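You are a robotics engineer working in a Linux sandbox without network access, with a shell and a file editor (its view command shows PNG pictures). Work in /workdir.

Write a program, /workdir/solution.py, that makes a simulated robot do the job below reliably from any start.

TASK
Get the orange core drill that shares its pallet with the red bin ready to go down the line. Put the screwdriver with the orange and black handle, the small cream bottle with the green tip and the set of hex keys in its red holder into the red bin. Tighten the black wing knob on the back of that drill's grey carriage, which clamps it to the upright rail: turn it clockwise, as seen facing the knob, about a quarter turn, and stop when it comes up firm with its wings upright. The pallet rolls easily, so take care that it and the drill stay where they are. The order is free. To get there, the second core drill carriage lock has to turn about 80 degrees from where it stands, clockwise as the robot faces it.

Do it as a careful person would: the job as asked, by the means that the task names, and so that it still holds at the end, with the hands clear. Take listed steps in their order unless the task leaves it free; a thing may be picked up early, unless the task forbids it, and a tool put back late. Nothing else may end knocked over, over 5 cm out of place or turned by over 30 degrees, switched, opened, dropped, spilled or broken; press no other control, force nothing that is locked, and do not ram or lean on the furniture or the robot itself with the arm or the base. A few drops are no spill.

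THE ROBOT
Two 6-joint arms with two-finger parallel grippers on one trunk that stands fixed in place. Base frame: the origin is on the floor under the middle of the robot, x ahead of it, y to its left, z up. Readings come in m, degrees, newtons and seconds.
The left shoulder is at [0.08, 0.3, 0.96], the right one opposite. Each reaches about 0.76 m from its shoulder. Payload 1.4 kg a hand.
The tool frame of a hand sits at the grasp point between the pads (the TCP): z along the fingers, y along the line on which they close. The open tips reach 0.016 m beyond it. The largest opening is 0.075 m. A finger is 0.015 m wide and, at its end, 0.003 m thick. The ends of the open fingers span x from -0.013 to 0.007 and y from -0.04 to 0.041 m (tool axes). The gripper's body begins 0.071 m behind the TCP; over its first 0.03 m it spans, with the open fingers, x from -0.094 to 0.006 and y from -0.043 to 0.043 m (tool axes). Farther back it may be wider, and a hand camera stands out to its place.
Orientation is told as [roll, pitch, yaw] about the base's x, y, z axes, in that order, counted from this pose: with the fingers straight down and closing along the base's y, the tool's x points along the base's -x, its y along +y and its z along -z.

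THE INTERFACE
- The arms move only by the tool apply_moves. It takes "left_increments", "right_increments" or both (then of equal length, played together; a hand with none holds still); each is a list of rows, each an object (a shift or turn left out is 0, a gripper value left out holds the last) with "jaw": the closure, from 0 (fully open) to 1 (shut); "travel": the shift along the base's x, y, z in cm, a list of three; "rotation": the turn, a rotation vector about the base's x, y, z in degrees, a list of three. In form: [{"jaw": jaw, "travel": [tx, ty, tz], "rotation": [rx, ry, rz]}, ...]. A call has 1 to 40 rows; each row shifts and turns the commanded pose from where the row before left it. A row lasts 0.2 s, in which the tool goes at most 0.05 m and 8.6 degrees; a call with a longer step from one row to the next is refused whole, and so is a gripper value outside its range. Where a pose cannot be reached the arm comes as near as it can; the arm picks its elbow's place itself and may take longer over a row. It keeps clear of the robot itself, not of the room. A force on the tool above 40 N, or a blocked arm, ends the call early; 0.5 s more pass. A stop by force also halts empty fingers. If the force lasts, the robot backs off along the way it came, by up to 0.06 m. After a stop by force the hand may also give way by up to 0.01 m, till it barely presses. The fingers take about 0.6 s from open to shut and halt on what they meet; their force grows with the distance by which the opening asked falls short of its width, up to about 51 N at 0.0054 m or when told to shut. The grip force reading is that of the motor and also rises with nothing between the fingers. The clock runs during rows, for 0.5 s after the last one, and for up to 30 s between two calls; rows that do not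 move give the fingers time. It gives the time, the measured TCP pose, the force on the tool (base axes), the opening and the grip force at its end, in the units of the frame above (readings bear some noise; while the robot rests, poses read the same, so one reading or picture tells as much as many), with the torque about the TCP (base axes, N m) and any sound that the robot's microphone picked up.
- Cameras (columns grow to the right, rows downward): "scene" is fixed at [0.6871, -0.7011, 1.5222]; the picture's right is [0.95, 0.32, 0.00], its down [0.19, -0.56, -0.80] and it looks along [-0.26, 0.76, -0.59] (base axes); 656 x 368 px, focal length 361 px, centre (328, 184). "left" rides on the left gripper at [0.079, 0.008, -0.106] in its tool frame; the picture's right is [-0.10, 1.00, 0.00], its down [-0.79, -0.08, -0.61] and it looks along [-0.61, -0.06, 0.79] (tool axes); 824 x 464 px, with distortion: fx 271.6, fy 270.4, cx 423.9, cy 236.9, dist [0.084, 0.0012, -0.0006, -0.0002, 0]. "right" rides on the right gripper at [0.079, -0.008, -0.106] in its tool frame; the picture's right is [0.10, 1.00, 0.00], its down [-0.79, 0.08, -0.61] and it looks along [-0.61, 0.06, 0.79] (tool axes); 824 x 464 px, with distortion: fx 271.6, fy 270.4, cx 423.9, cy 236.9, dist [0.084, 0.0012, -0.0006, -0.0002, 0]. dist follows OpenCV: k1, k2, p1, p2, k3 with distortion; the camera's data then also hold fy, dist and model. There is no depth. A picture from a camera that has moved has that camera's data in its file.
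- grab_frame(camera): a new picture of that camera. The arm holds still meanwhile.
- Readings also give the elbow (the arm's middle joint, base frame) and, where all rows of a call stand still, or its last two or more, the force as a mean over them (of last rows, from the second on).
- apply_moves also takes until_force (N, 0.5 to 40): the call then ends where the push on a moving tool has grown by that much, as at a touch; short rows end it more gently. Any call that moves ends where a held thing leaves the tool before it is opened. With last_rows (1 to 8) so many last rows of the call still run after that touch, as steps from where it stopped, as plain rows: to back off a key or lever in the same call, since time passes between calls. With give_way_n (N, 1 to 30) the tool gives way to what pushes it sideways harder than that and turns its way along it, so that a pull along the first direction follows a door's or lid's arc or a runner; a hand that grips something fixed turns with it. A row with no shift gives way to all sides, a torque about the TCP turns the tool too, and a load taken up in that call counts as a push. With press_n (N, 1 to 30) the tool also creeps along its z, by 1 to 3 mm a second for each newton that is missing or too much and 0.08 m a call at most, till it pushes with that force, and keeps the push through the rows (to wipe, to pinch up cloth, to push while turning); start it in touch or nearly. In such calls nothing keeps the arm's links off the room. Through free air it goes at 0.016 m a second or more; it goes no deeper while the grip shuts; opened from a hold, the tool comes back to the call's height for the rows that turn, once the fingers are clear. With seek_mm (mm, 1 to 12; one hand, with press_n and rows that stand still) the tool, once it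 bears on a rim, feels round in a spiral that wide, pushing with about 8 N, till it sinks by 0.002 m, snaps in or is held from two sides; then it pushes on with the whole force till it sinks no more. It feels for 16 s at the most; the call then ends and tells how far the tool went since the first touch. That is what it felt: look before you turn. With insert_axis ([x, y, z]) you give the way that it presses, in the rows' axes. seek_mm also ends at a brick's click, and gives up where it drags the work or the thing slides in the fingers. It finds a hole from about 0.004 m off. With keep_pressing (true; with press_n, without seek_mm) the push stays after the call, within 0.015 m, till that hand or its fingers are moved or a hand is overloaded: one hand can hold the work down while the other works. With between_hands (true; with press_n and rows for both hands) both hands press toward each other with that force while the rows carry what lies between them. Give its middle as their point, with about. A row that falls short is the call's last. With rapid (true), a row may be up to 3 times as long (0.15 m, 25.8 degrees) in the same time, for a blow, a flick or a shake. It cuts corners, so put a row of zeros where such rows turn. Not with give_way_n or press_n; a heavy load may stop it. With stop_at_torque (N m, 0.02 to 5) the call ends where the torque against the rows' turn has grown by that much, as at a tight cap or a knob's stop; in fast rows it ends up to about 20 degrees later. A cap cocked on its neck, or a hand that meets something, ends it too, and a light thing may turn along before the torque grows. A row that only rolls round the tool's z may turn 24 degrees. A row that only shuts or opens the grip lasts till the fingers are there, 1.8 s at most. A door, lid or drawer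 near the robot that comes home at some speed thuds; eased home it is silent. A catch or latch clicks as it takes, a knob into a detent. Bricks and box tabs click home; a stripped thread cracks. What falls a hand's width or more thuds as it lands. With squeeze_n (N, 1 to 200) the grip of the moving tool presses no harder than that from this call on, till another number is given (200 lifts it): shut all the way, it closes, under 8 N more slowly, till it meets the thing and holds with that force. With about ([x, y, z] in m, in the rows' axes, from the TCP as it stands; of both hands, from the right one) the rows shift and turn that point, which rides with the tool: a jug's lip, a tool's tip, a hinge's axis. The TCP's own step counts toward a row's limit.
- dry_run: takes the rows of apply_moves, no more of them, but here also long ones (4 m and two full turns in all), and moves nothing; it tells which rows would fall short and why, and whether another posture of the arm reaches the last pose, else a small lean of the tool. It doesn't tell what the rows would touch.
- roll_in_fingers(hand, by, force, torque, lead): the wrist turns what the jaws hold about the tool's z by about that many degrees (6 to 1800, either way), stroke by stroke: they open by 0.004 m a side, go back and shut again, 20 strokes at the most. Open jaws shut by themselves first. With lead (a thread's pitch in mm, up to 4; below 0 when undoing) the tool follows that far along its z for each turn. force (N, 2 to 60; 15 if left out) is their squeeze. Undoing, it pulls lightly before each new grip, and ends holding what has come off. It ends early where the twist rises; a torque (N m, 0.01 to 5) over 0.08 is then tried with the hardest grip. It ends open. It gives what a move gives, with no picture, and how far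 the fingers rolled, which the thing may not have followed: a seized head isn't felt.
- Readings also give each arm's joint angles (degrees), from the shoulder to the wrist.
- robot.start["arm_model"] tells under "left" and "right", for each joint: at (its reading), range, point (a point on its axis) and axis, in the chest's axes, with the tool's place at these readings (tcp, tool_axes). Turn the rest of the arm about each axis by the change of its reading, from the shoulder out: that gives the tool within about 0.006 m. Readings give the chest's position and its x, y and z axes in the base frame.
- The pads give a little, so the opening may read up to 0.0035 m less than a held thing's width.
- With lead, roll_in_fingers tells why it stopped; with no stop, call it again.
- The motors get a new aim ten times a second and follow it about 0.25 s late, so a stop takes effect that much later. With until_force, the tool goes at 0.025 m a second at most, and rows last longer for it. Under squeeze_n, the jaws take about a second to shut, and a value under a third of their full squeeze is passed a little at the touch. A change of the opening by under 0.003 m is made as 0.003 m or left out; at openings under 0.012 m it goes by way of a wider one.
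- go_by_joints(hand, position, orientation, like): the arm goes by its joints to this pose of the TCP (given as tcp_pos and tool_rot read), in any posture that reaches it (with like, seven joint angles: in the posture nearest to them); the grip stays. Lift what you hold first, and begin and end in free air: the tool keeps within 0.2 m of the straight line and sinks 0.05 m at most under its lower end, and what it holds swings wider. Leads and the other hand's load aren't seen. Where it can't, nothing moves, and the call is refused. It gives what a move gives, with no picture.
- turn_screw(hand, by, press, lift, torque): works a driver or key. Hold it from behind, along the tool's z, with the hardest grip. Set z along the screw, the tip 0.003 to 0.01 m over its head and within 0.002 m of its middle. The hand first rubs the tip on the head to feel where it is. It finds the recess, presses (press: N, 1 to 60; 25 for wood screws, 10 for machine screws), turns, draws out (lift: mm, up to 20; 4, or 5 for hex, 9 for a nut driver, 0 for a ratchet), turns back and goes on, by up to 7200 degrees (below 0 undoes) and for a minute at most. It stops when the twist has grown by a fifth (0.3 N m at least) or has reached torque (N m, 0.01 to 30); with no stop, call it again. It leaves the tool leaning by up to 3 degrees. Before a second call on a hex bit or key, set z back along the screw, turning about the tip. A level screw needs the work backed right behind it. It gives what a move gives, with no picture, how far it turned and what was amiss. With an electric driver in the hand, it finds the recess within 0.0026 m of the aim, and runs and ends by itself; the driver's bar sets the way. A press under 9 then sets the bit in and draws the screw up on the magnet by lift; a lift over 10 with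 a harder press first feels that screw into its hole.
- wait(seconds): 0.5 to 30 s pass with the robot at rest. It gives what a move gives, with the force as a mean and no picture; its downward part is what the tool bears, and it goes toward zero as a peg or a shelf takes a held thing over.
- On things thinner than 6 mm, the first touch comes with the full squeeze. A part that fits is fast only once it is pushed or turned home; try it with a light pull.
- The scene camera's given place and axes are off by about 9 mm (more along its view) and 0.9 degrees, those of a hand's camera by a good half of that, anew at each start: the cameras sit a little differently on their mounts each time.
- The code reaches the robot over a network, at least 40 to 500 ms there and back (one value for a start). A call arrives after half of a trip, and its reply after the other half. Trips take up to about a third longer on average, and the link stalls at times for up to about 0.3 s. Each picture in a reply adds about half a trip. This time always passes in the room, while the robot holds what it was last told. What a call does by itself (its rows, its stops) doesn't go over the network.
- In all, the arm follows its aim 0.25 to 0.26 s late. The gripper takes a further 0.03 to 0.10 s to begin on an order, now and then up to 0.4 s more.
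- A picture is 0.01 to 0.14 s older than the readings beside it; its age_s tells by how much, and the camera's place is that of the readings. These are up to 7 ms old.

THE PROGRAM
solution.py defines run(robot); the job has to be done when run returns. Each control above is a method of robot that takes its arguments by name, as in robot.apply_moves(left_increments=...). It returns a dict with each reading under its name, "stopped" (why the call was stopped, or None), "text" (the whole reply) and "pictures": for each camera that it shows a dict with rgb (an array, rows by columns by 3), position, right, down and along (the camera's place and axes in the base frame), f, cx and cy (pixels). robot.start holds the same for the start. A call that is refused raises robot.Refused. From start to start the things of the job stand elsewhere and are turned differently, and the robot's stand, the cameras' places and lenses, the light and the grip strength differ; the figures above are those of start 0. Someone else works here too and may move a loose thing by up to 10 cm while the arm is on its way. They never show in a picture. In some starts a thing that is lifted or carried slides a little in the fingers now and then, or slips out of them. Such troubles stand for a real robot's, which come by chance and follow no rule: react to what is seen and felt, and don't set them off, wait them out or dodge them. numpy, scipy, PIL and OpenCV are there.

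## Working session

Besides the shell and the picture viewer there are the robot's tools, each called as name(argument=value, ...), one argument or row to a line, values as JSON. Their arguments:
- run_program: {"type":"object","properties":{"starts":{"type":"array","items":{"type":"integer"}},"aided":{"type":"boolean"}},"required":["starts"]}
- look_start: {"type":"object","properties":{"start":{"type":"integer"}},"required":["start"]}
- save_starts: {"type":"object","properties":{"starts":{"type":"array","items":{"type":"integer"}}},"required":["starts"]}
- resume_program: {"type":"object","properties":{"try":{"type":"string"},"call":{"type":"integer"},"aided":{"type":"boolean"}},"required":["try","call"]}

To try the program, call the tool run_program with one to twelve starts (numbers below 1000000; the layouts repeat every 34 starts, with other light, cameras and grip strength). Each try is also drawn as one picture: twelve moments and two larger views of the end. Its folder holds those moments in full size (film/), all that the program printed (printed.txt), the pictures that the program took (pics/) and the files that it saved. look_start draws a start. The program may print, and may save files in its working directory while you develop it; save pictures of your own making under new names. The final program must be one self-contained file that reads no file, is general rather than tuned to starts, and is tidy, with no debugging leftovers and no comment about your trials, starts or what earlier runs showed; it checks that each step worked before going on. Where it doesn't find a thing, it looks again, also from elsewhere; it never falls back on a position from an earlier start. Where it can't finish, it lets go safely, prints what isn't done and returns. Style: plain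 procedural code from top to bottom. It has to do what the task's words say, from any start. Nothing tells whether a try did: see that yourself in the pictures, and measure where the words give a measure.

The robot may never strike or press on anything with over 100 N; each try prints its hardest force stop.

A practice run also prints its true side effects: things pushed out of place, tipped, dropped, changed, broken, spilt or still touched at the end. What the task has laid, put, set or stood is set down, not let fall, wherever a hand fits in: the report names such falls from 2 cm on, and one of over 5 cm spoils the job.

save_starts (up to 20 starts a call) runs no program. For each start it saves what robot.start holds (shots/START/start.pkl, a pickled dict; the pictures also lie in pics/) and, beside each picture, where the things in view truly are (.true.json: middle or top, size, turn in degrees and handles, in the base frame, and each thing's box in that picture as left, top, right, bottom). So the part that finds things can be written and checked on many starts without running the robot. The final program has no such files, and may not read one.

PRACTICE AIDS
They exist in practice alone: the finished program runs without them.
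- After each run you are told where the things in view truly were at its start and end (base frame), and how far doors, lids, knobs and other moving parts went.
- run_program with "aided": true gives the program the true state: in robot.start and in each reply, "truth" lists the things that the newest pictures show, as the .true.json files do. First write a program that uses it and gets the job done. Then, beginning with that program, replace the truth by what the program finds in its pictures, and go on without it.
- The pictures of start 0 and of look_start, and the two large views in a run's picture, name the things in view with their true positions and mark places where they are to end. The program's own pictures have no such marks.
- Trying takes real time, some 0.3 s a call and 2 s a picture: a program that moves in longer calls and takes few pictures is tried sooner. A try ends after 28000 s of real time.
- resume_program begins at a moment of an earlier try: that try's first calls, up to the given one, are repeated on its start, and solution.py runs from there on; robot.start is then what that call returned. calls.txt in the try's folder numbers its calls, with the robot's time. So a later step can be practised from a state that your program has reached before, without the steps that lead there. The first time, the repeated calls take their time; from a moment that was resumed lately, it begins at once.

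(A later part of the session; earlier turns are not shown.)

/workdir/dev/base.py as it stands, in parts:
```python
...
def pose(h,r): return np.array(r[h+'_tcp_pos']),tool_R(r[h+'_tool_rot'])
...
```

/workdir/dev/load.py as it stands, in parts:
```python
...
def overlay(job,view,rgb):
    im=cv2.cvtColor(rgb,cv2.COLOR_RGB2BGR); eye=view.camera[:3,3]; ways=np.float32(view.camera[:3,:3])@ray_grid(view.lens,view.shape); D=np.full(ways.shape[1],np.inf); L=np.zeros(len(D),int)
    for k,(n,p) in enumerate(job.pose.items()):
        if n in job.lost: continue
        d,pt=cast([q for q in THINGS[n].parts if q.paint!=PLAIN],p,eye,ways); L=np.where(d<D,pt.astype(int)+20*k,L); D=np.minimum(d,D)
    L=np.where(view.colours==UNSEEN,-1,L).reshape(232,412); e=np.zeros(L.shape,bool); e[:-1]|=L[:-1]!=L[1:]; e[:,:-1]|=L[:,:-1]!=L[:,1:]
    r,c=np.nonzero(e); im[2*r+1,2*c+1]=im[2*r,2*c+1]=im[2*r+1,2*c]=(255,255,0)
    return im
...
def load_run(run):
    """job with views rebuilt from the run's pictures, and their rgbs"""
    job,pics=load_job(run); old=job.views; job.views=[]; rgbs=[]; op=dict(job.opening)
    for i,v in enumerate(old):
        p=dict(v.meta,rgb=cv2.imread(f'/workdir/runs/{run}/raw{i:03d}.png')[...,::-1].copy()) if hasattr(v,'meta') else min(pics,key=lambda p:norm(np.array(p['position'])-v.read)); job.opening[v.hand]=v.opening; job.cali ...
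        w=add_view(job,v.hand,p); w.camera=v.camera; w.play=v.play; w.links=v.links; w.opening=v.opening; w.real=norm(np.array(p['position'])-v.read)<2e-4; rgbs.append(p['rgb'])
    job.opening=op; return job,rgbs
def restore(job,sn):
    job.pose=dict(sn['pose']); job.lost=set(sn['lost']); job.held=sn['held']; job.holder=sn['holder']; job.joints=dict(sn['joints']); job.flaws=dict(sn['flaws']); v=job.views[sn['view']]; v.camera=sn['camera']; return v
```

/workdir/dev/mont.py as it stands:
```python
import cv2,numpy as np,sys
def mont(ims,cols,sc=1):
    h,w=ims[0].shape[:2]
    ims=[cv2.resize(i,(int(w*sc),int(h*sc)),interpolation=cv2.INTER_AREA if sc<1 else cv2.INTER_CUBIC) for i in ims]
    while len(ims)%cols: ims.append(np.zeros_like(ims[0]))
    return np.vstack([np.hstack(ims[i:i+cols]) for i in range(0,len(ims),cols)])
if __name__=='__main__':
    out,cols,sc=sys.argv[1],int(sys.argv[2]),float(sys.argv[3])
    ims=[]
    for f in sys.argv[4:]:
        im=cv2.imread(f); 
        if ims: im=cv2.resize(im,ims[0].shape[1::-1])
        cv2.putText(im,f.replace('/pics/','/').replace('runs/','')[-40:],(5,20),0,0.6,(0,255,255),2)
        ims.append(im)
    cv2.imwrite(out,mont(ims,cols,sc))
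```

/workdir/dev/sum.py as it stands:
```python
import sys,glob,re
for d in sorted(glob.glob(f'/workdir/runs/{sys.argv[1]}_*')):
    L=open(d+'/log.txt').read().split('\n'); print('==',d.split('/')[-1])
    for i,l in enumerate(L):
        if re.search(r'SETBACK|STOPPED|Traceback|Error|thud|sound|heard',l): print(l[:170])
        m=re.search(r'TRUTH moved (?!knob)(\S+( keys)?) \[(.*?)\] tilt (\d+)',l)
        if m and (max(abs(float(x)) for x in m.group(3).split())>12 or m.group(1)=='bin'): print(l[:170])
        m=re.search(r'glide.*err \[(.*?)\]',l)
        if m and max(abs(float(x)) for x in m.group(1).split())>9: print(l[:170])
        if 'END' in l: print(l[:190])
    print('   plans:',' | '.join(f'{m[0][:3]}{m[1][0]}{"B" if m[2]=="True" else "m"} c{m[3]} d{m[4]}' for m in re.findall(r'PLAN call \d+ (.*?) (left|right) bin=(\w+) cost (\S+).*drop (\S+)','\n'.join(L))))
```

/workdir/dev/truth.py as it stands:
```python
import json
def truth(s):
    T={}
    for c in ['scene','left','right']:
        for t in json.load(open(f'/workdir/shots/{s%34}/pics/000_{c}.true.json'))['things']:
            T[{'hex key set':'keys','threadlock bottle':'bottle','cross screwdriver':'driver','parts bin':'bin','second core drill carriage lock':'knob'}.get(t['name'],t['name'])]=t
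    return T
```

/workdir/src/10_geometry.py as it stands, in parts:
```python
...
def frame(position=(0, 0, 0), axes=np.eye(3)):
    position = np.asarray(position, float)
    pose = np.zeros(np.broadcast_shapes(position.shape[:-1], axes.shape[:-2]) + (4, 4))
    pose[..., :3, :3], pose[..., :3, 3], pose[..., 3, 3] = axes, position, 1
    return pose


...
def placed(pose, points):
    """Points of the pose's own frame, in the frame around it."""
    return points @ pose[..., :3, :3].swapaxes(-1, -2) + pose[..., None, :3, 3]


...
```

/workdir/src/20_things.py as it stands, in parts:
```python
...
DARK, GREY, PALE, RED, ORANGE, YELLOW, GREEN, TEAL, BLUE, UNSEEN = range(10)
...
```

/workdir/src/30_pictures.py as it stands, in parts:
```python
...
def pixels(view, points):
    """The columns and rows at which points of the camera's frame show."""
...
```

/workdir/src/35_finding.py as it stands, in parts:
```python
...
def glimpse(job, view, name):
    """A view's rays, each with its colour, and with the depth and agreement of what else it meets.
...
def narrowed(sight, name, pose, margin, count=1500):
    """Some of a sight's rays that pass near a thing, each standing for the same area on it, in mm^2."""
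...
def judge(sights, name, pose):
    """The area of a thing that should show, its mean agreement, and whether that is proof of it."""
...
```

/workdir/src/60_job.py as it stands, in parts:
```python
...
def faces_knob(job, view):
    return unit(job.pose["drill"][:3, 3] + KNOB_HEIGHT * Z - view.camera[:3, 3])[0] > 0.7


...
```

run_program(
  starts=[9,17,1,3,4,5,6,7],
  aided=true,
)

```text
start 9: the program ran to its end; ended at 346 s after 154 calls; force stops 0; side effects: none; picture: runs/013_start9/film.png
truly, at the start (base frame, m): hex key set middle [0.687, 0.031, 0.734], turned 87.0 degrees; parts bin middle [0.525, 0.132, 0.755], turned -164.0 degrees; threadlock bottle middle [0.674, -0.089, 0.782], turned 70.0 degrees; cross screwdriver middle [0.492, -0.226, 0.735], turned -64.0 degrees; second core drill carriage lock middle [0.704, -0.042, 1.094], turned to 90.0 degrees (shut 0.0, open 180.0)
truly, at the end (base frame, m): hex key set middle [0.541, 0.093, 0.747], turned 163.0 degrees; parts bin middle [0.525, 0.132, 0.755], turned -164.0 degrees; threadlock bottle middle [0.49, 0.175, 0.786], turned 72.0 degrees; cross screwdriver middle [0.523, 0.125, 0.739], turned -104.0 degrees; second core drill carriage lock middle [0.704, -0.042, 1.093], turned to 180.0 degrees (shut 0.0, open 180.0)
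truly, parts that move: second core drill carriage lock turns from 0 (shut) to 180 (open) degrees: 90 at the start, 90 to 180 on the way, 180 at the end; second core drill feed shaft turns from 0 (shut) to 360 (open) degrees: 1.3 at the start, 1.3 to 2.5 on the way, 2.5 at the end; second core drill switch turns from -25 (shut) to 25 (open) degrees: -25 at the start, -25 to -25 on the way, -25 at the end; second core drill carriage slides from 0 (shut) to 256 (open) mm: -0.3 at the start, -0.6 to -0.3 on the way, -0.6 at the end; second pallet turntable turns from 0 (shut) to 360 (open) degrees: -0 at the start, -0 to -0 on the way, 0 at the end; conveyor roller turns from 0 (shut) to 360 (open) degrees: -0 at the start, -0 to 0.2 on the way, 0.2 at the end; conveyor roller turns from 0 (shut) to 360 (open) degrees: -0 at the start, -0 to 0.2 on the way, 0.2 at the end; third core drill carriage lock turns from 0 (shut) to 180 (open) degrees: 0 at the start, 0 to 0 on the way, 0 at the end
Trying again: the right arm was stopped: stopped in row 6 (right hand): the held thing left the tool; the commanded pose is now the measured one.

start 17: the program ran to its end; ended at 367 s after 163 calls; force stops 0; side effects: none; picture: runs/013_start17/film.png
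truly, at the start (base frame, m): hex key set middle [0.603, -0.066, 0.734], turned -3.0 degrees; parts bin middle [0.657, 0.088, 0.755], turned 88.0 degrees; threadlock bottle middle [0.473, -0.123, 0.782], turned -73.0 degrees; cross screwdriver middle [0.55, -0.338, 0.735], turned -8.0 degrees; second core drill carriage lock middle [0.704, -0.092, 1.094], turned to 90.0 degrees (shut 0.0, open 180.0)
truly, at the end (base frame, m): hex key set middle [0.627, 0.115, 0.738], turned 17.0 degrees; parts bin middle [0.657, 0.088, 0.755], turned 88.0 degrees; threadlock bottle middle [0.703, 0.043, 0.786], turned 64.0 degrees; cross screwdriver middle [0.664, 0.077, 0.739], turned -150.0 degrees; second core drill carriage lock middle [0.704, -0.092, 1.093], turned to 180.0 degrees (shut 0.0, open 180.0); third core drill carriage lock middle [0.734, 0.569, 1.09], turned to 0.0 degrees (shut 0.0, open 180.0)
truly, parts that move: second core drill carriage lock turns from 0 (shut) to 180 (open) degrees: 90 at the start, 90 to 180 on the way, 180 at the end; second core drill feed shaft turns from 0 (shut) to 360 (open) degrees: 1.3 at the start, 1.3 to 2.5 on the way, 2.5 at the end; second core drill switch turns from -25 (shut) to 25 (open) degrees: -25 at the start, -25 to -25 on the way, -25 at the end; second core drill carriage slides from 0 (shut) to 256 (open) mm: -0.3 at the start, -0.6 to -0.3 on the way, -0.6 at the end; second pallet turntable turns from 0 (shut) to 360 (open) degrees: -0 at the start, -0 to -0 on the way, -0 at the end; conveyor roller turns from 0 (shut) to 360 (open) degrees: -0 at the start, -0 to 0.5 on the way, 0.5 at the end; conveyor roller turns from 0 (shut) to 360 (open) degrees: -0 at the start, -0 to 0.5 on the way, 0.5 at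 the end; third core drill carriage lock turns from 0 (shut) to 180 (open) degrees: 0 at the start, 0 to 0 on the way, 0 at the end

start 1: the program ran to its end; ended at 273 s after 130 calls; force stops 0; side effects: none; picture: runs/013_start1/film.png
truly, at the start (base frame, m): hex key set middle [0.418, -0.009, 0.734], turned -23.0 degrees; parts bin middle [0.532, 0.176, 0.755], turned -69.0 degrees; threadlock bottle middle [0.398, -0.204, 0.782], turned 2.0 degrees; cross screwdriver middle [0.413, -0.117, 0.735], turned 12.0 degrees; second core drill carriage lock middle [0.604, -0.042, 1.094], turned to 90.0 degrees (shut 0.0, open 180.0); conveyor roller middle [0.695, -0.265, 0.637], turned to -0.0 degrees (shut 0.0, open 360.0); conveyor roller middle [0.695, -0.39, 0.637], turned to 0.0 degrees (shut 0.0, open 360.0); conveyor roller middle [0.695, 0.362, 0.637], turned to -0.0 degrees (shut 0.0, open 360.0); conveyor roller middle [0.695, 0.235, 0.637], turned to -0.0 degrees (shut 0.0, open 360.0); core drill middle [0.72, -0.04, 1.13], turned 1.0 degrees; conveyor roller middle [0.695, -0.14, 0.637], turned to -0.0 degrees (shut 0.0, open 360.0); second pallet turntable middle [0.695, -0.06, 0.708], turned to -0.0 degrees (shut 0.0, open 360.0); conveyor roller middle [0.695, 0.487, 0.637], turned to -0.0 degrees (shut 0.0, open 360.0); line pallet middle [0.695, -0.06, 0.672], turned 0.0 degrees; conveyor roller middle [0.695, 0.11, 0.637], turned to -0.0 degrees (shut 0.0, open 360.0); conveyor roller middle [0.695, -0.515, 0.637], turned to 0.0 degrees (shut 0.0, open 360.0)
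truly, at the end (base frame, m): hex key set middle [0.572, 0.193, 0.747], turned -37.0 degrees; parts bin middle [0.532, 0.176, 0.755], turned -69.0 degrees; threadlock bottle middle [0.47, 0.19, 0.786], turned -11.0 degrees; cross screwdriver middle [0.538, 0.188, 0.739], turned 55.0 degrees; second core drill carriage lock middle [0.604, -0.042, 1.093], turned to 180.0 degrees (shut 0.0, open 180.0); core drill middle [0.75, 0.615, 1.13], turned -2.0 degrees; third pallet turntable middle [0.695, 0.602, 0.708], turned to 0.0 degrees (shut 0.0, open 360.0); conveyor roller middle [0.695, -0.39, 0.637], turned to 0.0 degrees (shut 0.0, open 360.0); conveyor roller middle [0.695, -0.515, 0.637], turned to 0.0 degrees (shut 0.0, open 360.0)
truly, parts that move: second core drill carriage lock turns from 0 (shut) to 180 (open) degrees: 90 at the start, 90 to 180 on the way, 180 at the end; conveyor roller turns from 0 (shut) to 360 (open) degrees: -0 at the start, -0.3 to -0 on the way, -0.2 at the end; conveyor roller turns from 0 (shut) to 360 (open) degrees: 0 at the start, 0 to 0 on the way, 0 at the end; conveyor roller turns from 0 (shut) to 360 (open) degrees: -0 at the start, -0 to -0 on the way, 0 at the end; conveyor roller turns from 0 (shut) to 360 (open) degrees: -0 at the start, -0.3 to -0 on the way, -0.2 at the end; conveyor roller turns from 0 (shut) to 360 (open) degrees: -0 at the start, -0.3 to -0 on the way, -0.2 at the end; second pallet turntable turns from 0 (shut) to 360 (open) degrees: -0 at the start, -0 to -0 on the way, 0 at the end; conveyor roller turns from 0 (shut) to 360 (open) degrees: -0 at the start, -0 to -0 on the way, -0 at the end
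Trying again: the place of the screwdriver has changed.
Trying again: the place of the screwdriver has changed.

start 3: the program ran to its end; ended at 315 s after 131 calls; force stops 0; side effects: none; picture: runs/013_start3/film.png
truly, at the start (base frame, m): hex key set middle [0.533, -0.119, 0.734], turned -171.0 degrees; parts bin middle [0.581, 0.091, 0.755], turned -11.0 degrees; threadlock bottle middle [0.673, -0.11, 0.782], turned -19.0 degrees; cross screwdriver middle [0.646, -0.32, 0.735], turned -5.0 degrees; second core drill carriage lock middle [0.704, -0.092, 1.094], turned to 90.0 degrees (shut 0.0, open 180.0)
truly, at the end (base frame, m): hex key set middle [0.571, 0.131, 0.738], turned -137.0 degrees; parts bin middle [0.581, 0.095, 0.755], turned -11.0 degrees; threadlock bottle middle [0.611, 0.059, 0.786], turned -61.0 degrees; cross screwdriver middle [0.601, 0.101, 0.766], turned 50.0 degrees; second core drill carriage lock middle [0.704, -0.089, 1.093], turned to 180.0 degrees (shut 0.0, open 180.0)
truly, parts that move: second core drill carriage lock turns from 0 (shut) to 180 (open) degrees: 90 at the start, 90 to 180 on the way, 180 at the end; second core drill feed shaft turns from 0 (shut) to 360 (open) degrees: 1.3 at the start, 1.3 to 2.3 on the way, 2.3 at the end; second core drill switch turns from -25 (shut) to 25 (open) degrees: -25 at the start, -25 to -25 on the way, -25 at the end; second core drill carriage slides from 0 (shut) to 256 (open) mm: -0.3 at the start, -0.6 to -0.3 on the way, -0.6 at the end; second pallet turntable turns from 0 (shut) to 360 (open) degrees: -0 at the start, -0.1 to -0 on the way, -0.1 at the end; conveyor roller turns from 0 (shut) to 360 (open) degrees: -0 at the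 start, -0 to 7.7 on the way, 7.7 at the end; conveyor roller turns from 0 (shut) to 360 (open) degrees: -0 at the start, -0 to 7.7 on the way, 7.7 at the end; third core drill carriage lock turns from 0 (shut) to 180 (open) degrees: 0 at the start, 0 to 0 on the way, 0 at the end

start 4: the program ran to its end; ended at 329 s after 161 calls; force stops 0; side effects: none; picture: runs/013_start4/film.png
truly, at the start (base frame, m): hex key set middle [0.539, 0.037, 0.734], turned 68.0 degrees; parts bin middle [0.585, 0.217, 0.755], turned 113.0 degrees; threadlock bottle middle [0.682, 0.028, 0.782], turned -58.0 degrees; cross screwdriver middle [0.584, -0.153, 0.735], turned -28.0 degrees; second core drill carriage lock middle [0.704, 0.008, 1.094], turned to 90.0 degrees (shut 0.0, open 180.0)
truly, at the end (base frame, m): hex key set middle [0.64, 0.242, 0.744], turned 134.0 degrees; parts bin middle [0.585, 0.217, 0.755], turned 113.0 degrees; threadlock bottle middle [0.572, 0.161, 0.743], turned 113.0 degrees; cross screwdriver middle [0.578, 0.226, 0.739], turned 48.0 degrees; second core drill carriage lock middle [0.704, 0.008, 1.093], turned to 180.0 degrees (shut 0.0, open 180.0)
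truly, parts that move: second core drill carriage lock turns from 0 (shut) to 180 (open) degrees: 90 at the start, 90 to 180 on the way, 180 at the end; second core drill feed shaft turns from 0 (shut) to 360 (open) degrees: 1.3 at the start, 1.3 to 2.5 on the way, 2.5 at the end; second core drill switch turns from -25 (shut) to 25 (open) degrees: -25 at the start, -25 to -25 on the way, -25 at the end; second core drill carriage slides from 0 (shut) to 256 (open) mm: -0.3 at the start, -0.6 to -0.3 on the way, -0.6 at the end; second pallet turntable turns from 0 (shut) to 360 (open) degrees: -0 at the start, -0.1 to -0 on the way, -0 at the end; conveyor roller turns from 0 (shut) to 360 (open) degrees: -0 at the start, -0 to -0 on the way, -0 at the end; second core drill water valve turns from 0 (shut) to 80 (open) degrees: 0 at the start, 0 to 0.1 on the way, 0.1 at the end; second core drill spindle turns from 0 (shut) to 360 (open) degrees: 0 at the start, 0 to 0 on the way, 0 at the end
Trying again: the place of the bottle has changed.
Trying again: something was in the way of the bottle.

start 5: the program ran to its end; ended at 600 s after 247 calls; force stops 0; side effects: none; picture: runs/013_start5/film.png
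truly, at the start (base frame, m): hex key set middle [0.568, -0.038, 0.734], turned 75.0 degrees; parts bin middle [0.507, 0.126, 0.755], turned 98.0 degrees; threadlock bottle middle [0.499, -0.018, 0.782], turned -175.0 degrees; cross screwdriver middle [0.582, -0.28, 0.735], turned 78.0 degrees; second core drill carriage lock middle [0.654, -0.042, 1.094], turned to 90.0 degrees (shut 0.0, open 180.0); conveyor roller middle [0.745, -0.265, 0.637], turned to -0.0 degrees (shut 0.0, open 360.0); conveyor roller middle [0.745, 0.235, 0.637], turned to -0.0 degrees (shut 0.0, open 360.0); conveyor roller middle [0.745, 0.362, 0.637], turned to -0.0 degrees (shut 0.0, open 360.0); conveyor roller middle [0.745, -0.39, 0.637], turned to 0.0 degrees (shut 0.0, open 360.0); core drill middle [0.77, -0.04, 1.13], turned 1.0 degrees
truly, at the end (base frame, m): hex key set middle [0.549, 0.136, 0.752], turned 11.0 degrees; parts bin middle [0.507, 0.126, 0.755], turned 98.0 degrees; threadlock bottle middle [0.435, 0.103, 0.783], turned 76.0 degrees; cross screwdriver middle [0.514, 0.132, 0.739], turned -24.0 degrees; second core drill carriage lock middle [0.654, -0.042, 1.093], turned to 90.0 degrees (shut 0.0, open 180.0)
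truly, parts that move: second core drill carriage lock turns from 0 (shut) to 180 (open) degrees: 90 at the start, 90 to 90 on the way, 90 at the end; conveyor roller turns from 0 (shut) to 360 (open) degrees: -0 at the start, -0 to 0.1 on the way, 0.1 at the end; conveyor roller turns from 0 (shut) to 360 (open) degrees: -0 at the start, -0 to 0.1 on the way, 0.1 at the end; conveyor roller turns from 0 (shut) to 360 (open) degrees: -0 at the start, -0 to -0 on the way, -0 at the end; conveyor roller turns from 0 (shut) to 360 (open) degrees: 0 at the start, 0 to 0 on the way, 0 at the end; second core drill feed shaft turns from 0 (shut) to 360 (open) degrees: 1.3 at the start, 1.3 to 3.8 on the way, 3.8 at the end; second core drill carriage slides from 0 (shut) to 256 (open) mm: -0.3 at the start, -0.7 to -0.3 on the way, -0.7 at the end; second core drill switch turns from -25 (shut) to 25 (open) degrees: -25 at the start, -25 to -25 on the way, -25 at the end
Not done: tightening the knob.

start 6: the program ran to its end; ended at 321 s after 146 calls; force stops 0; side effects: none; picture: runs/013_start6/film.png
truly, at the start (base frame, m): hex key set middle [0.436, -0.056, 0.734], turned 18.0 degrees; parts bin middle [0.643, 0.132, 0.755], turned 71.0 degrees; threadlock bottle middle [0.611, -0.129, 0.782], turned 108.0 degrees; cross screwdriver middle [0.555, -0.278, 0.735], turned 144.0 degrees; second core drill carriage lock middle [0.654, -0.092, 1.094], turned to 90.0 degrees (shut 0.0, open 180.0); core drill middle [0.77, -0.09, 1.13], turned 1.0 degrees; conveyor roller middle [0.745, -0.315, 0.637], turned to -0.0 degrees (shut 0.0, open 360.0); conveyor roller middle [0.745, 0.312, 0.637], turned to -0.0 degrees (shut 0.0, open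 360.0); second pallet turntable middle [0.745, -0.11, 0.708], turned to -0.0 degrees (shut 0.0, open 360.0); conveyor roller middle [0.745, -0.19, 0.637], turned to -0.0 degrees (shut 0.0, open 360.0); conveyor roller middle [0.745, 0.185, 0.637], turned to -0.0 degrees (shut 0.0, open 360.0); conveyor roller middle [0.745, 0.437, 0.637], turned to -0.0 degrees (shut 0.0, open 360.0); line pallet middle [0.745, -0.11, 0.672], turned 0.0 degrees; conveyor roller middle [0.745, -0.44, 0.637], turned to 0.0 degrees (shut 0.0, open 360.0)
truly, at the end (base frame, m): hex key set middle [0.626, 0.139, 0.738], turned -8.0 degrees; parts bin middle [0.649, 0.102, 0.755], turned 69.0 degrees; threadlock bottle middle [0.66, 0.071, 0.786], turned 161.0 degrees; cross screwdriver middle [0.657, 0.104, 0.739], turned 12.0 degrees; second core drill carriage lock middle [0.654, -0.092, 1.093], turned to 180.0 degrees (shut 0.0, open 180.0); core drill middle [0.8, 0.565, 1.13], turned -2.0 degrees; third pallet turntable middle [0.745, 0.552, 0.708], turned to -0.0 degrees (shut 0.0, open 360.0)
truly, parts that move: second core drill carriage lock turns from 0 (shut) to 180 (open) degrees: 90 at the start, 90 to 180 on the way, 180 at the end; conveyor roller turns from 0 (shut) to 360 (open) degrees: -0 at the start, -0.5 to -0 on the way, -0.4 at the end; conveyor roller turns from 0 (shut) to 360 (open) degrees: -0 at the start, -0 to -0 on the way, -0 at the end; second pallet turntable turns from 0 (shut) to 360 (open) degrees: -0 at the start, -0 to -0 on the way, 0 at the end; conveyor roller turns from 0 (shut) to 360 (open) degrees: -0 at the start, -0.5 to -0 on the way, -0.4 at the end; conveyor roller turns from 0 (shut) to 360 (open) degrees: -0 at the start,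 -0.5 to -0 on the way, -0.4 at the end; conveyor roller turns from 0 (shut) to 360 (open) degrees: -0 at the start, -0 to -0 on the way, -0 at the end; conveyor roller turns from 0 (shut) to 360 (open) degrees: 0 at the start, 0 to 0 on the way, 0 at the end
Trying again: the place of the bin has changed.

start 7: the program ran to its end; ended at 366 s after 168 calls; force stops 0; side effects: none; picture: runs/013_start7/film.png
truly, at the start (base frame, m): hex key set middle [0.57, -0.01, 0.734], turned 0.0 degrees; parts bin middle [0.544, 0.129, 0.755], turned 69.0 degrees; threadlock bottle middle [0.639, -0.065, 0.782], turned -14.0 degrees; cross screwdriver middle [0.583, -0.25, 0.735], turned 125.0 degrees; second core drill carriage lock middle [0.704, -0.042, 1.094], turned to 90.0 degrees (shut 0.0, open 180.0)
truly, at the end (base frame, m): hex key set middle [0.566, 0.092, 0.753], turned -32.0 degrees; parts bin middle [0.544, 0.129, 0.755], turned 69.0 degrees; threadlock bottle middle [0.499, 0.172, 0.786], turned 15.0 degrees; cross screwdriver middle [0.554, 0.124, 0.739], turned 10.0 degrees; second core drill carriage lock middle [0.704, -0.042, 1.093], turned to 180.0 degrees (shut 0.0, open 180.0); third core drill carriage lock middle [0.734, 0.619, 1.09], turned to 0.0 degrees (shut 0.0, open 180.0)
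truly, parts that move: second core drill carriage lock turns from 0 (shut) to 180 (open) degrees: 90 at the start, 90 to 180 on the way, 180 at the end; second core drill feed shaft turns from 0 (shut) to 360 (open) degrees: 1.3 at the start, 1.3 to 2.4 on the way, 2.4 at the end; second core drill switch turns from -25 (shut) to 25 (open) degrees: -25 at the start, -25 to -25 on the way, -25 at the end; second core drill carriage slides from 0 (shut) to 256 (open) mm: -0.3 at the start, -0.6 to -0.3 on the way, -0.6 at the end; second core drill water valve turns from 0 (shut) to 80 (open) degrees: 0 at the start, 0 to 0.1 on the way, 0.1 at the end; second pallet turntable turns from 0 (shut) to 360 (open) degrees: -0 at the start, -0 to -0 on the way, -0 at the end; third core drill carriage lock turns from 0 (shut) to 180 (open) degrees: 0 at the start, 0 to 0 on the way, 0 at the end; second core drill spindle turns from 0 (shut) to 360 (open) degrees: 0 at the start, 0 to 0 on the way, -0 at the end
Trying again: the place of the screwdriver has changed.
Trying again: the place of the screwdriver has changed.
Trying again: the right arm was stopped: stopped in row 5 (right hand): the held thing left the tool; the commanded pose is now the measured one.
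```

```bash
cd /workdir; python dev/sum.py 013; head -24 runs/013_start5/log.txt | cut -c1-170
```

```text
== 013_start1
[  127]    TRUTH moved screwdriver [ 64. -21.   0.] tilt 19 
[  127]    TRUTH moved screwdriver [20. -2.  0.] tilt 1 
[  127] SETBACK call 59 the place of the screwdriver has changed
[  141] SETBACK call 64 the place of the screwdriver has changed
[  273] END bin 0,-2,0 0.5 | knob -3,1,-0 -0.4 | bott -1,-1,-2 | hex  4,-6,-5 2.2 | scre -0,-5,-4 0.6 real 727 cpu 77 views 35
   plans: scrlB c5.0 d10 | scrrB c6.2 d3 | scrlB c8.0 d4 | scrlB c2.2 d5 | hexlB c4.4 d10 | hexlB c2.9 d10 | botlB c1.8 d2 | botlB c1.2 d2 | botlB c0.9 d2
== 013_start17
[  361]    TRUTH moved bottle [  9. -15.  -3.] tilt 0 
[  367] END bin -2,10,0 0.1 | knob -9,10,0 0.7 | bott 10,15,-1 | hex  -3,10,-0 -0.1 | scre -5,12,-0 -1.6 real 872 cpu 92 views 40
   plans: scrrm c8.1 d-1 | scrrm c7.4 d-1 | scrlB c5.5 d6 | scrlB c3.3 d6 | hexrm c8.8 d-0 | hexrm c7.6 d-0 | hexlB c5.4 d6 | hexlB c4.0 d5 | botlB c11.7 d2 | botlB c6.8 d2 | botlB c1.6 d2
== 013_start3
[  142]    TRUTH moved bin [0. 3. 0.] tilt 0 
[  189]   glide right [568.2  76.3 746.8] err [ 4.   4.4 11.1] 1.7 F [-7.3, -4.6, 4.3] w 28.7
[  314] END bin -7,-1,0 -0.3 | knob -11,3,-1 0.0 | bott -5,-3,-2 | hex  -7,-2,-3 -0.2 | scre -5,-3,-9 -0.8 real 714 cpu 71 views 34
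   plans: scrrB c6.7 d4 | scrrB c8.6 d8 | hexlB c18.4 d15 | hexlB c5.5 d14 | botrB c3.8 d2 | botrB c4.2 d2 | botrB c3.0 d2
== 013_start4
[  247] SETBACK call 123 the place of the bottle has changed
[  291]   glide left [477.1 220.7 780.1] err [20.7 -1.  21.8] 6.7 F [-0.9, 0.2, 5.4] w 37.4
[  291] SETBACK call 143 something was in the way of the bottle
[  315]    TRUTH moved hex keys [15.  6. -2.] tilt 9 
[  317]   glide left [563.2 214.9 783.9] err [13.1 -2.5 10. ] 4.6 F [1.7, -0.1, 1.7] w 37.4
[  319]    TRUTH moved bottle [-10. -48. -50.] tilt 90 
[  329] END bin -7,4,0 -0.9 | knob -8,1,3 -0.5 | bott 29,16,42 | hex  -22,-5,-8 13.4 | scre -7,-0,-5 5.8 real 787 cpu 97 views 41
   plans: scrlB c5.2 d7 | scrlB c3.2 d9 | hexrm c7.1 d-0 | hexrm c5.7 d-0 | hexlB c4.2 d9 | hexlB c2.9 d10 | botlB c3.3 d2 | botlB c2.6 d2 | botlB c3.5 d2 | botlB c2.3 d2 | botlB c2.2 d2 | botlB c7.4 d2 | botlB c2.4 d2 | botlB c1.9 d2
== 013_start5
[  593]    TRUTH moved bottle [-18.  -4.  -6.] tilt 42 
[  600] END bin -1,-6,0 1.0 | knob LOST | bott 3,-2,1 | hex  1,-3,-4 -8.5 | scre -22,-5,-6 5.4 real 1285 cpu 229 views 99
   plans: scrrB c4.7 d2 | scrrB c2.7 d4 | hexrB c9.3 d17 | hexrB c5.9 d17 | botlB c1.6 d2 | botlB c0.8 d2 | botlB c1.1 d2
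== 013_start6
[  184]    TRUTH moved bin [  4. -30.   0.] tilt 0 
[  184] SETBACK call 79 the place of the bin has changed
[  321] END bin -10,1,0 0.3 | knob -18,3,-1 1.1 | bott 11,4,-3 | hex  -7,1,-1 -0.6 | scre -13,-4,-4 0.7 real 811 cpu 74 views 36
   plans: scrrm c6.2 d-1 | scrrm c4.9 d-1 | scrlB c3.9 d1 | scrlB c4.9 d1 | scrlB c2.6 d1 | hexlB c6.6 d12 | hexlB c3.4 d6 | botlB c4.2 d2 | botlB c1.0 d2
== 013_start7
[  120]    TRUTH moved screwdriver [-5. 52.  0.] tilt 0 
[  120] SETBACK call 56 the place of the screwdriver has changed
[  136] SETBACK call 60 the place of the screwdriver has changed
[  161]    STOPPED stopped in row 5 (right hand): the held thing left the tool; the commanded pose is now the measured one
[  161] SETBACK call 70 the right arm was stopped: stopped in row 5 (right hand): the held thing left the tool; the commanded pose is now the measured one
[  366] END bin 5,8,0 0.4 | knob -1,4,0 0.8 | bott 8,8,-1 | hex  11,5,-3 0.9 | scre -0,10,-3 1.2 real 1014 cpu 104 views 43
   plans: scrrm c7.9 d-2 | scrrm c6.5 d-2 | scrrm c6.1 d-0 | scrrm c6.9 d-2 | scrrm c5.6 d-2 | scrlB c3.4 d2 | scrlB c2.2 d4 | hexlB c7.0 d16 | hexlB c5.1 d16 | botrB c2.2 d2 | botrB c1.7 d2 | botrB c1.0 d2
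== 013_start9
[  279]    STOPPED stopped in row 6 (right hand): the held thing left the tool; the commanded pose is now the measured one
[  279] SETBACK call 127 the right arm was stopped: stopped in row 6 (right hand): the held thing left the tool; the commanded pose is now the measured one
[  346] END bin -11,3,0 0.5 | knob -18,1,-1 -0.0 | bott -12,2,-1 | hex  -14,1,-8 1.3 | scre -14,5,-4 -3.1 real 768 cpu 88 views 38
   plans: scrlB c5.4 d8 | scrlB c3.6 d10 | hexlm c22.3 d-0 | hexlm c5.5 d-0 | hexlB c4.3 d9 | hexlB c2.7 d10 | botrB c2.5 d2 | botrB c2.4 d2 | botrB c1.3 d2
[    6]   jaw left 0 -> 0.0
[   34]   jaw right 0 -> 0.0
[   56]   search bin 16 True
[   56]   search drill 16 True
[   56]   search knob 15 False
[   56]   search bottle 16 True
[   56]   search hex keys 16 True
[   56]   search screwdriver 16 True
[   56] survey [0, 0, 1, 3, 3, 5, 5, 6, 6, 6, 6, 7, 8, 8, 8, 8] bin -5,-8,0 0.2 | knob LOST | bott -7,-7,0 | hex  -6,-8,0 -1.3 | scre -11,-8,1 1.3 drill yaw -1.4
[   56]   fit left [ 1.   0.2  0.6  0.3  2.3 -0.3 -0.3 -0.3  0.2  0.3 -1.   0.   0.4  1.   0.3  0.5 -0.3  0.3]
[   56]   fit right [-0.7  0.1  0.9  0.1 -0.3 -0.5 -1.  -0.7  0.9  0.   0.3  0.1 -0.4 -1.   0.2 -0.1 -0.6 -0.3]
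[   80] look 16 left links 6 play 0.7: bin -4,-6,0 0.6 | knob LOST | bott -7,-7,0 | hex  -6,-8,0 -1.3 | scre -11,-8,1 1.3 
[   82] look 17 left links 6 play 0.8: bin -4,-8,0 0.7 | knob LOST | bott -7,-8,0 | hex  -5,-8,0 -0.9 | scre -11,-8,1 1.6 
[   82]   search knob 2 False
[   87] look 18 left links 6 play 0.5: bin -5,-8,0 0.7 | knob LOST | bott -6,-8,0 | hex  -5,-9,0 -1.6 | scre -11,-8,1 1.6 
[   87]   search knob 3 False
[   91] look 19 left links 6 play 1.4: bin -4,-9,0 -0.5 | knob LOST | bott -5,-8,0 | hex  -5,-8,0 -1.7 | scre -11,-9,1 3.0 
[   91]   search knob 4 False
[   98] look 20 left links 6 play 1.2: bin -7,-9,0 -0.3 | knob LOST | bott -7,-7,0 | hex  -6,-9,0 -1.7 | scre -10,-8,1 1.1 
[   98]   search knob 5 False
[  103] look 21 left links 6 play 1.3: bin -6,-8,0 -0.0 | knob LOST | bott -7,-7,0 | hex  -6,-8,0 -2.5 | scre -12,-8,1 -0.1 
[  103]   search knob 6 False
[  107] look 22 left links 6 play 1.3: bin -3,-10,0 -0.1 | knob LOST | bott -7,-7,0 | hex  -7,-9,0 -2.6 | scre -12,-8,1 -0.1 
[  107]   search knob 6 False
```

```bash
cd /workdir; cat > /tmp/j.py <<'E'
import sys; sys.path.insert(0,'/workdir/dev')
from load import *
job,rgbs=load_run('013_start5'); sn=job.snapshots[0]; restore(job,sn)
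print(job.pose['drill'][:3,3], sn['truth']['knob']['centre'])
K=np.array(sn['truth']['knob']['centre'])+[-.005,-.008,0]
job.pose['knob']=frame(K); job.lost.discard('knob')
ims=[]
for i,v in enumerate(job.views[:24]):
    p=placed(inv(v.camera),K[None]); c,r=pixels(v,p)
    if p[0,2]>0 and 20<c[0]<804 and 20<r[0]<444:
        s=glimpse(job,v,'knob'); n=[narrowed(s,'knob',job.pose['knob'],0.01)]; J=judge(n,'knob',job.pose['knob'])
        print(i,faces_knob(job,v),f'dist {norm(p):.2f}',J)
        c,r=int(c[0]),int(r[0]); cl=cv2.resize(np.uint8(np.where(s.colours==DARK,0,np.where(s.colours==UNSEEN,100,255))).reshape(232,412),(824,464),interpolation=0)
        crop=lambda x: cv2.resize(np.pad(x,((40,40),(40,40),(0,0)))[r:r+80,c:c+80],(240,240),interpolation=0)
        ims.append(np.vstack([crop(rgbs[i][...,::-1]),crop(overlay(job,v,rgbs[i])),crop(np.dstack([cl]*3))]))
cv2.imwrite('out/a.png',np.hstack(ims[:6]))
E
python /tmp/j.py
```

```text
[ 0.77 -0.06  0.72] [0.654, -0.042, 1.094]
3 True dist 0.34 namespace(area=np.float64(1e-06), agreement=np.float64(1.0), proof=np.False_)
6 True dist 0.30 namespace(area=np.float64(505.77056984765625), agreement=np.float64(-0.1119999929742724), proof=np.False_)
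7 True dist 0.34 namespace(area=np.float64(330.32666115625), agreement=np.float64(0.3097345178167086), proof=np.True_)
8 True dist 0.41 namespace(area=np.float64(610.9775400625), agreement=np.float64(0.4176245352308312), proof=np.True_)
10 True dist 0.28 namespace(area=np.float64(66.22760872705078), agreement=np.float64(-0.9253730880623252), proof=np.False_)
13 True dist 0.29 namespace(area=np.float64(405.71075539453125), agreement=np.float64(-0.019455249980216405), proof=np.False_)
14 True dist 0.31 namespace(area=np.float64(356.8703928457031), agreement=np.float64(0.7051792865905621), proof=np.True_)
15 True dist 0.37 namespace(area=np.float64(588.2442026601562), agreement=np.float64(0.5523465805225691), proof=np.True_)
16 True dist 0.40 namespace(area=np.float64(604.7807016835937), agreement=np.float64(0.39263805128055485), proof=np.True_)
17 True dist 0.35 namespace(area=np.float64(282.83545021875), agreement=np.float64(0.2372093128012667), proof=np.False_)
18 True dist 0.30 namespace(area=np.float64(497.836182640625), agreement=np.float64(-0.2923076930126361), proof=np.False_)
21 True dist 0.34 namespace(area=np.float64(1e-06), agreement=np.float64(1.0), proof=np.False_)
23 True dist 0.37 namespace(area=np.float64(609.5462046132812), agreement=np.float64(0.3381294879437504), proof=np.True_)
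```

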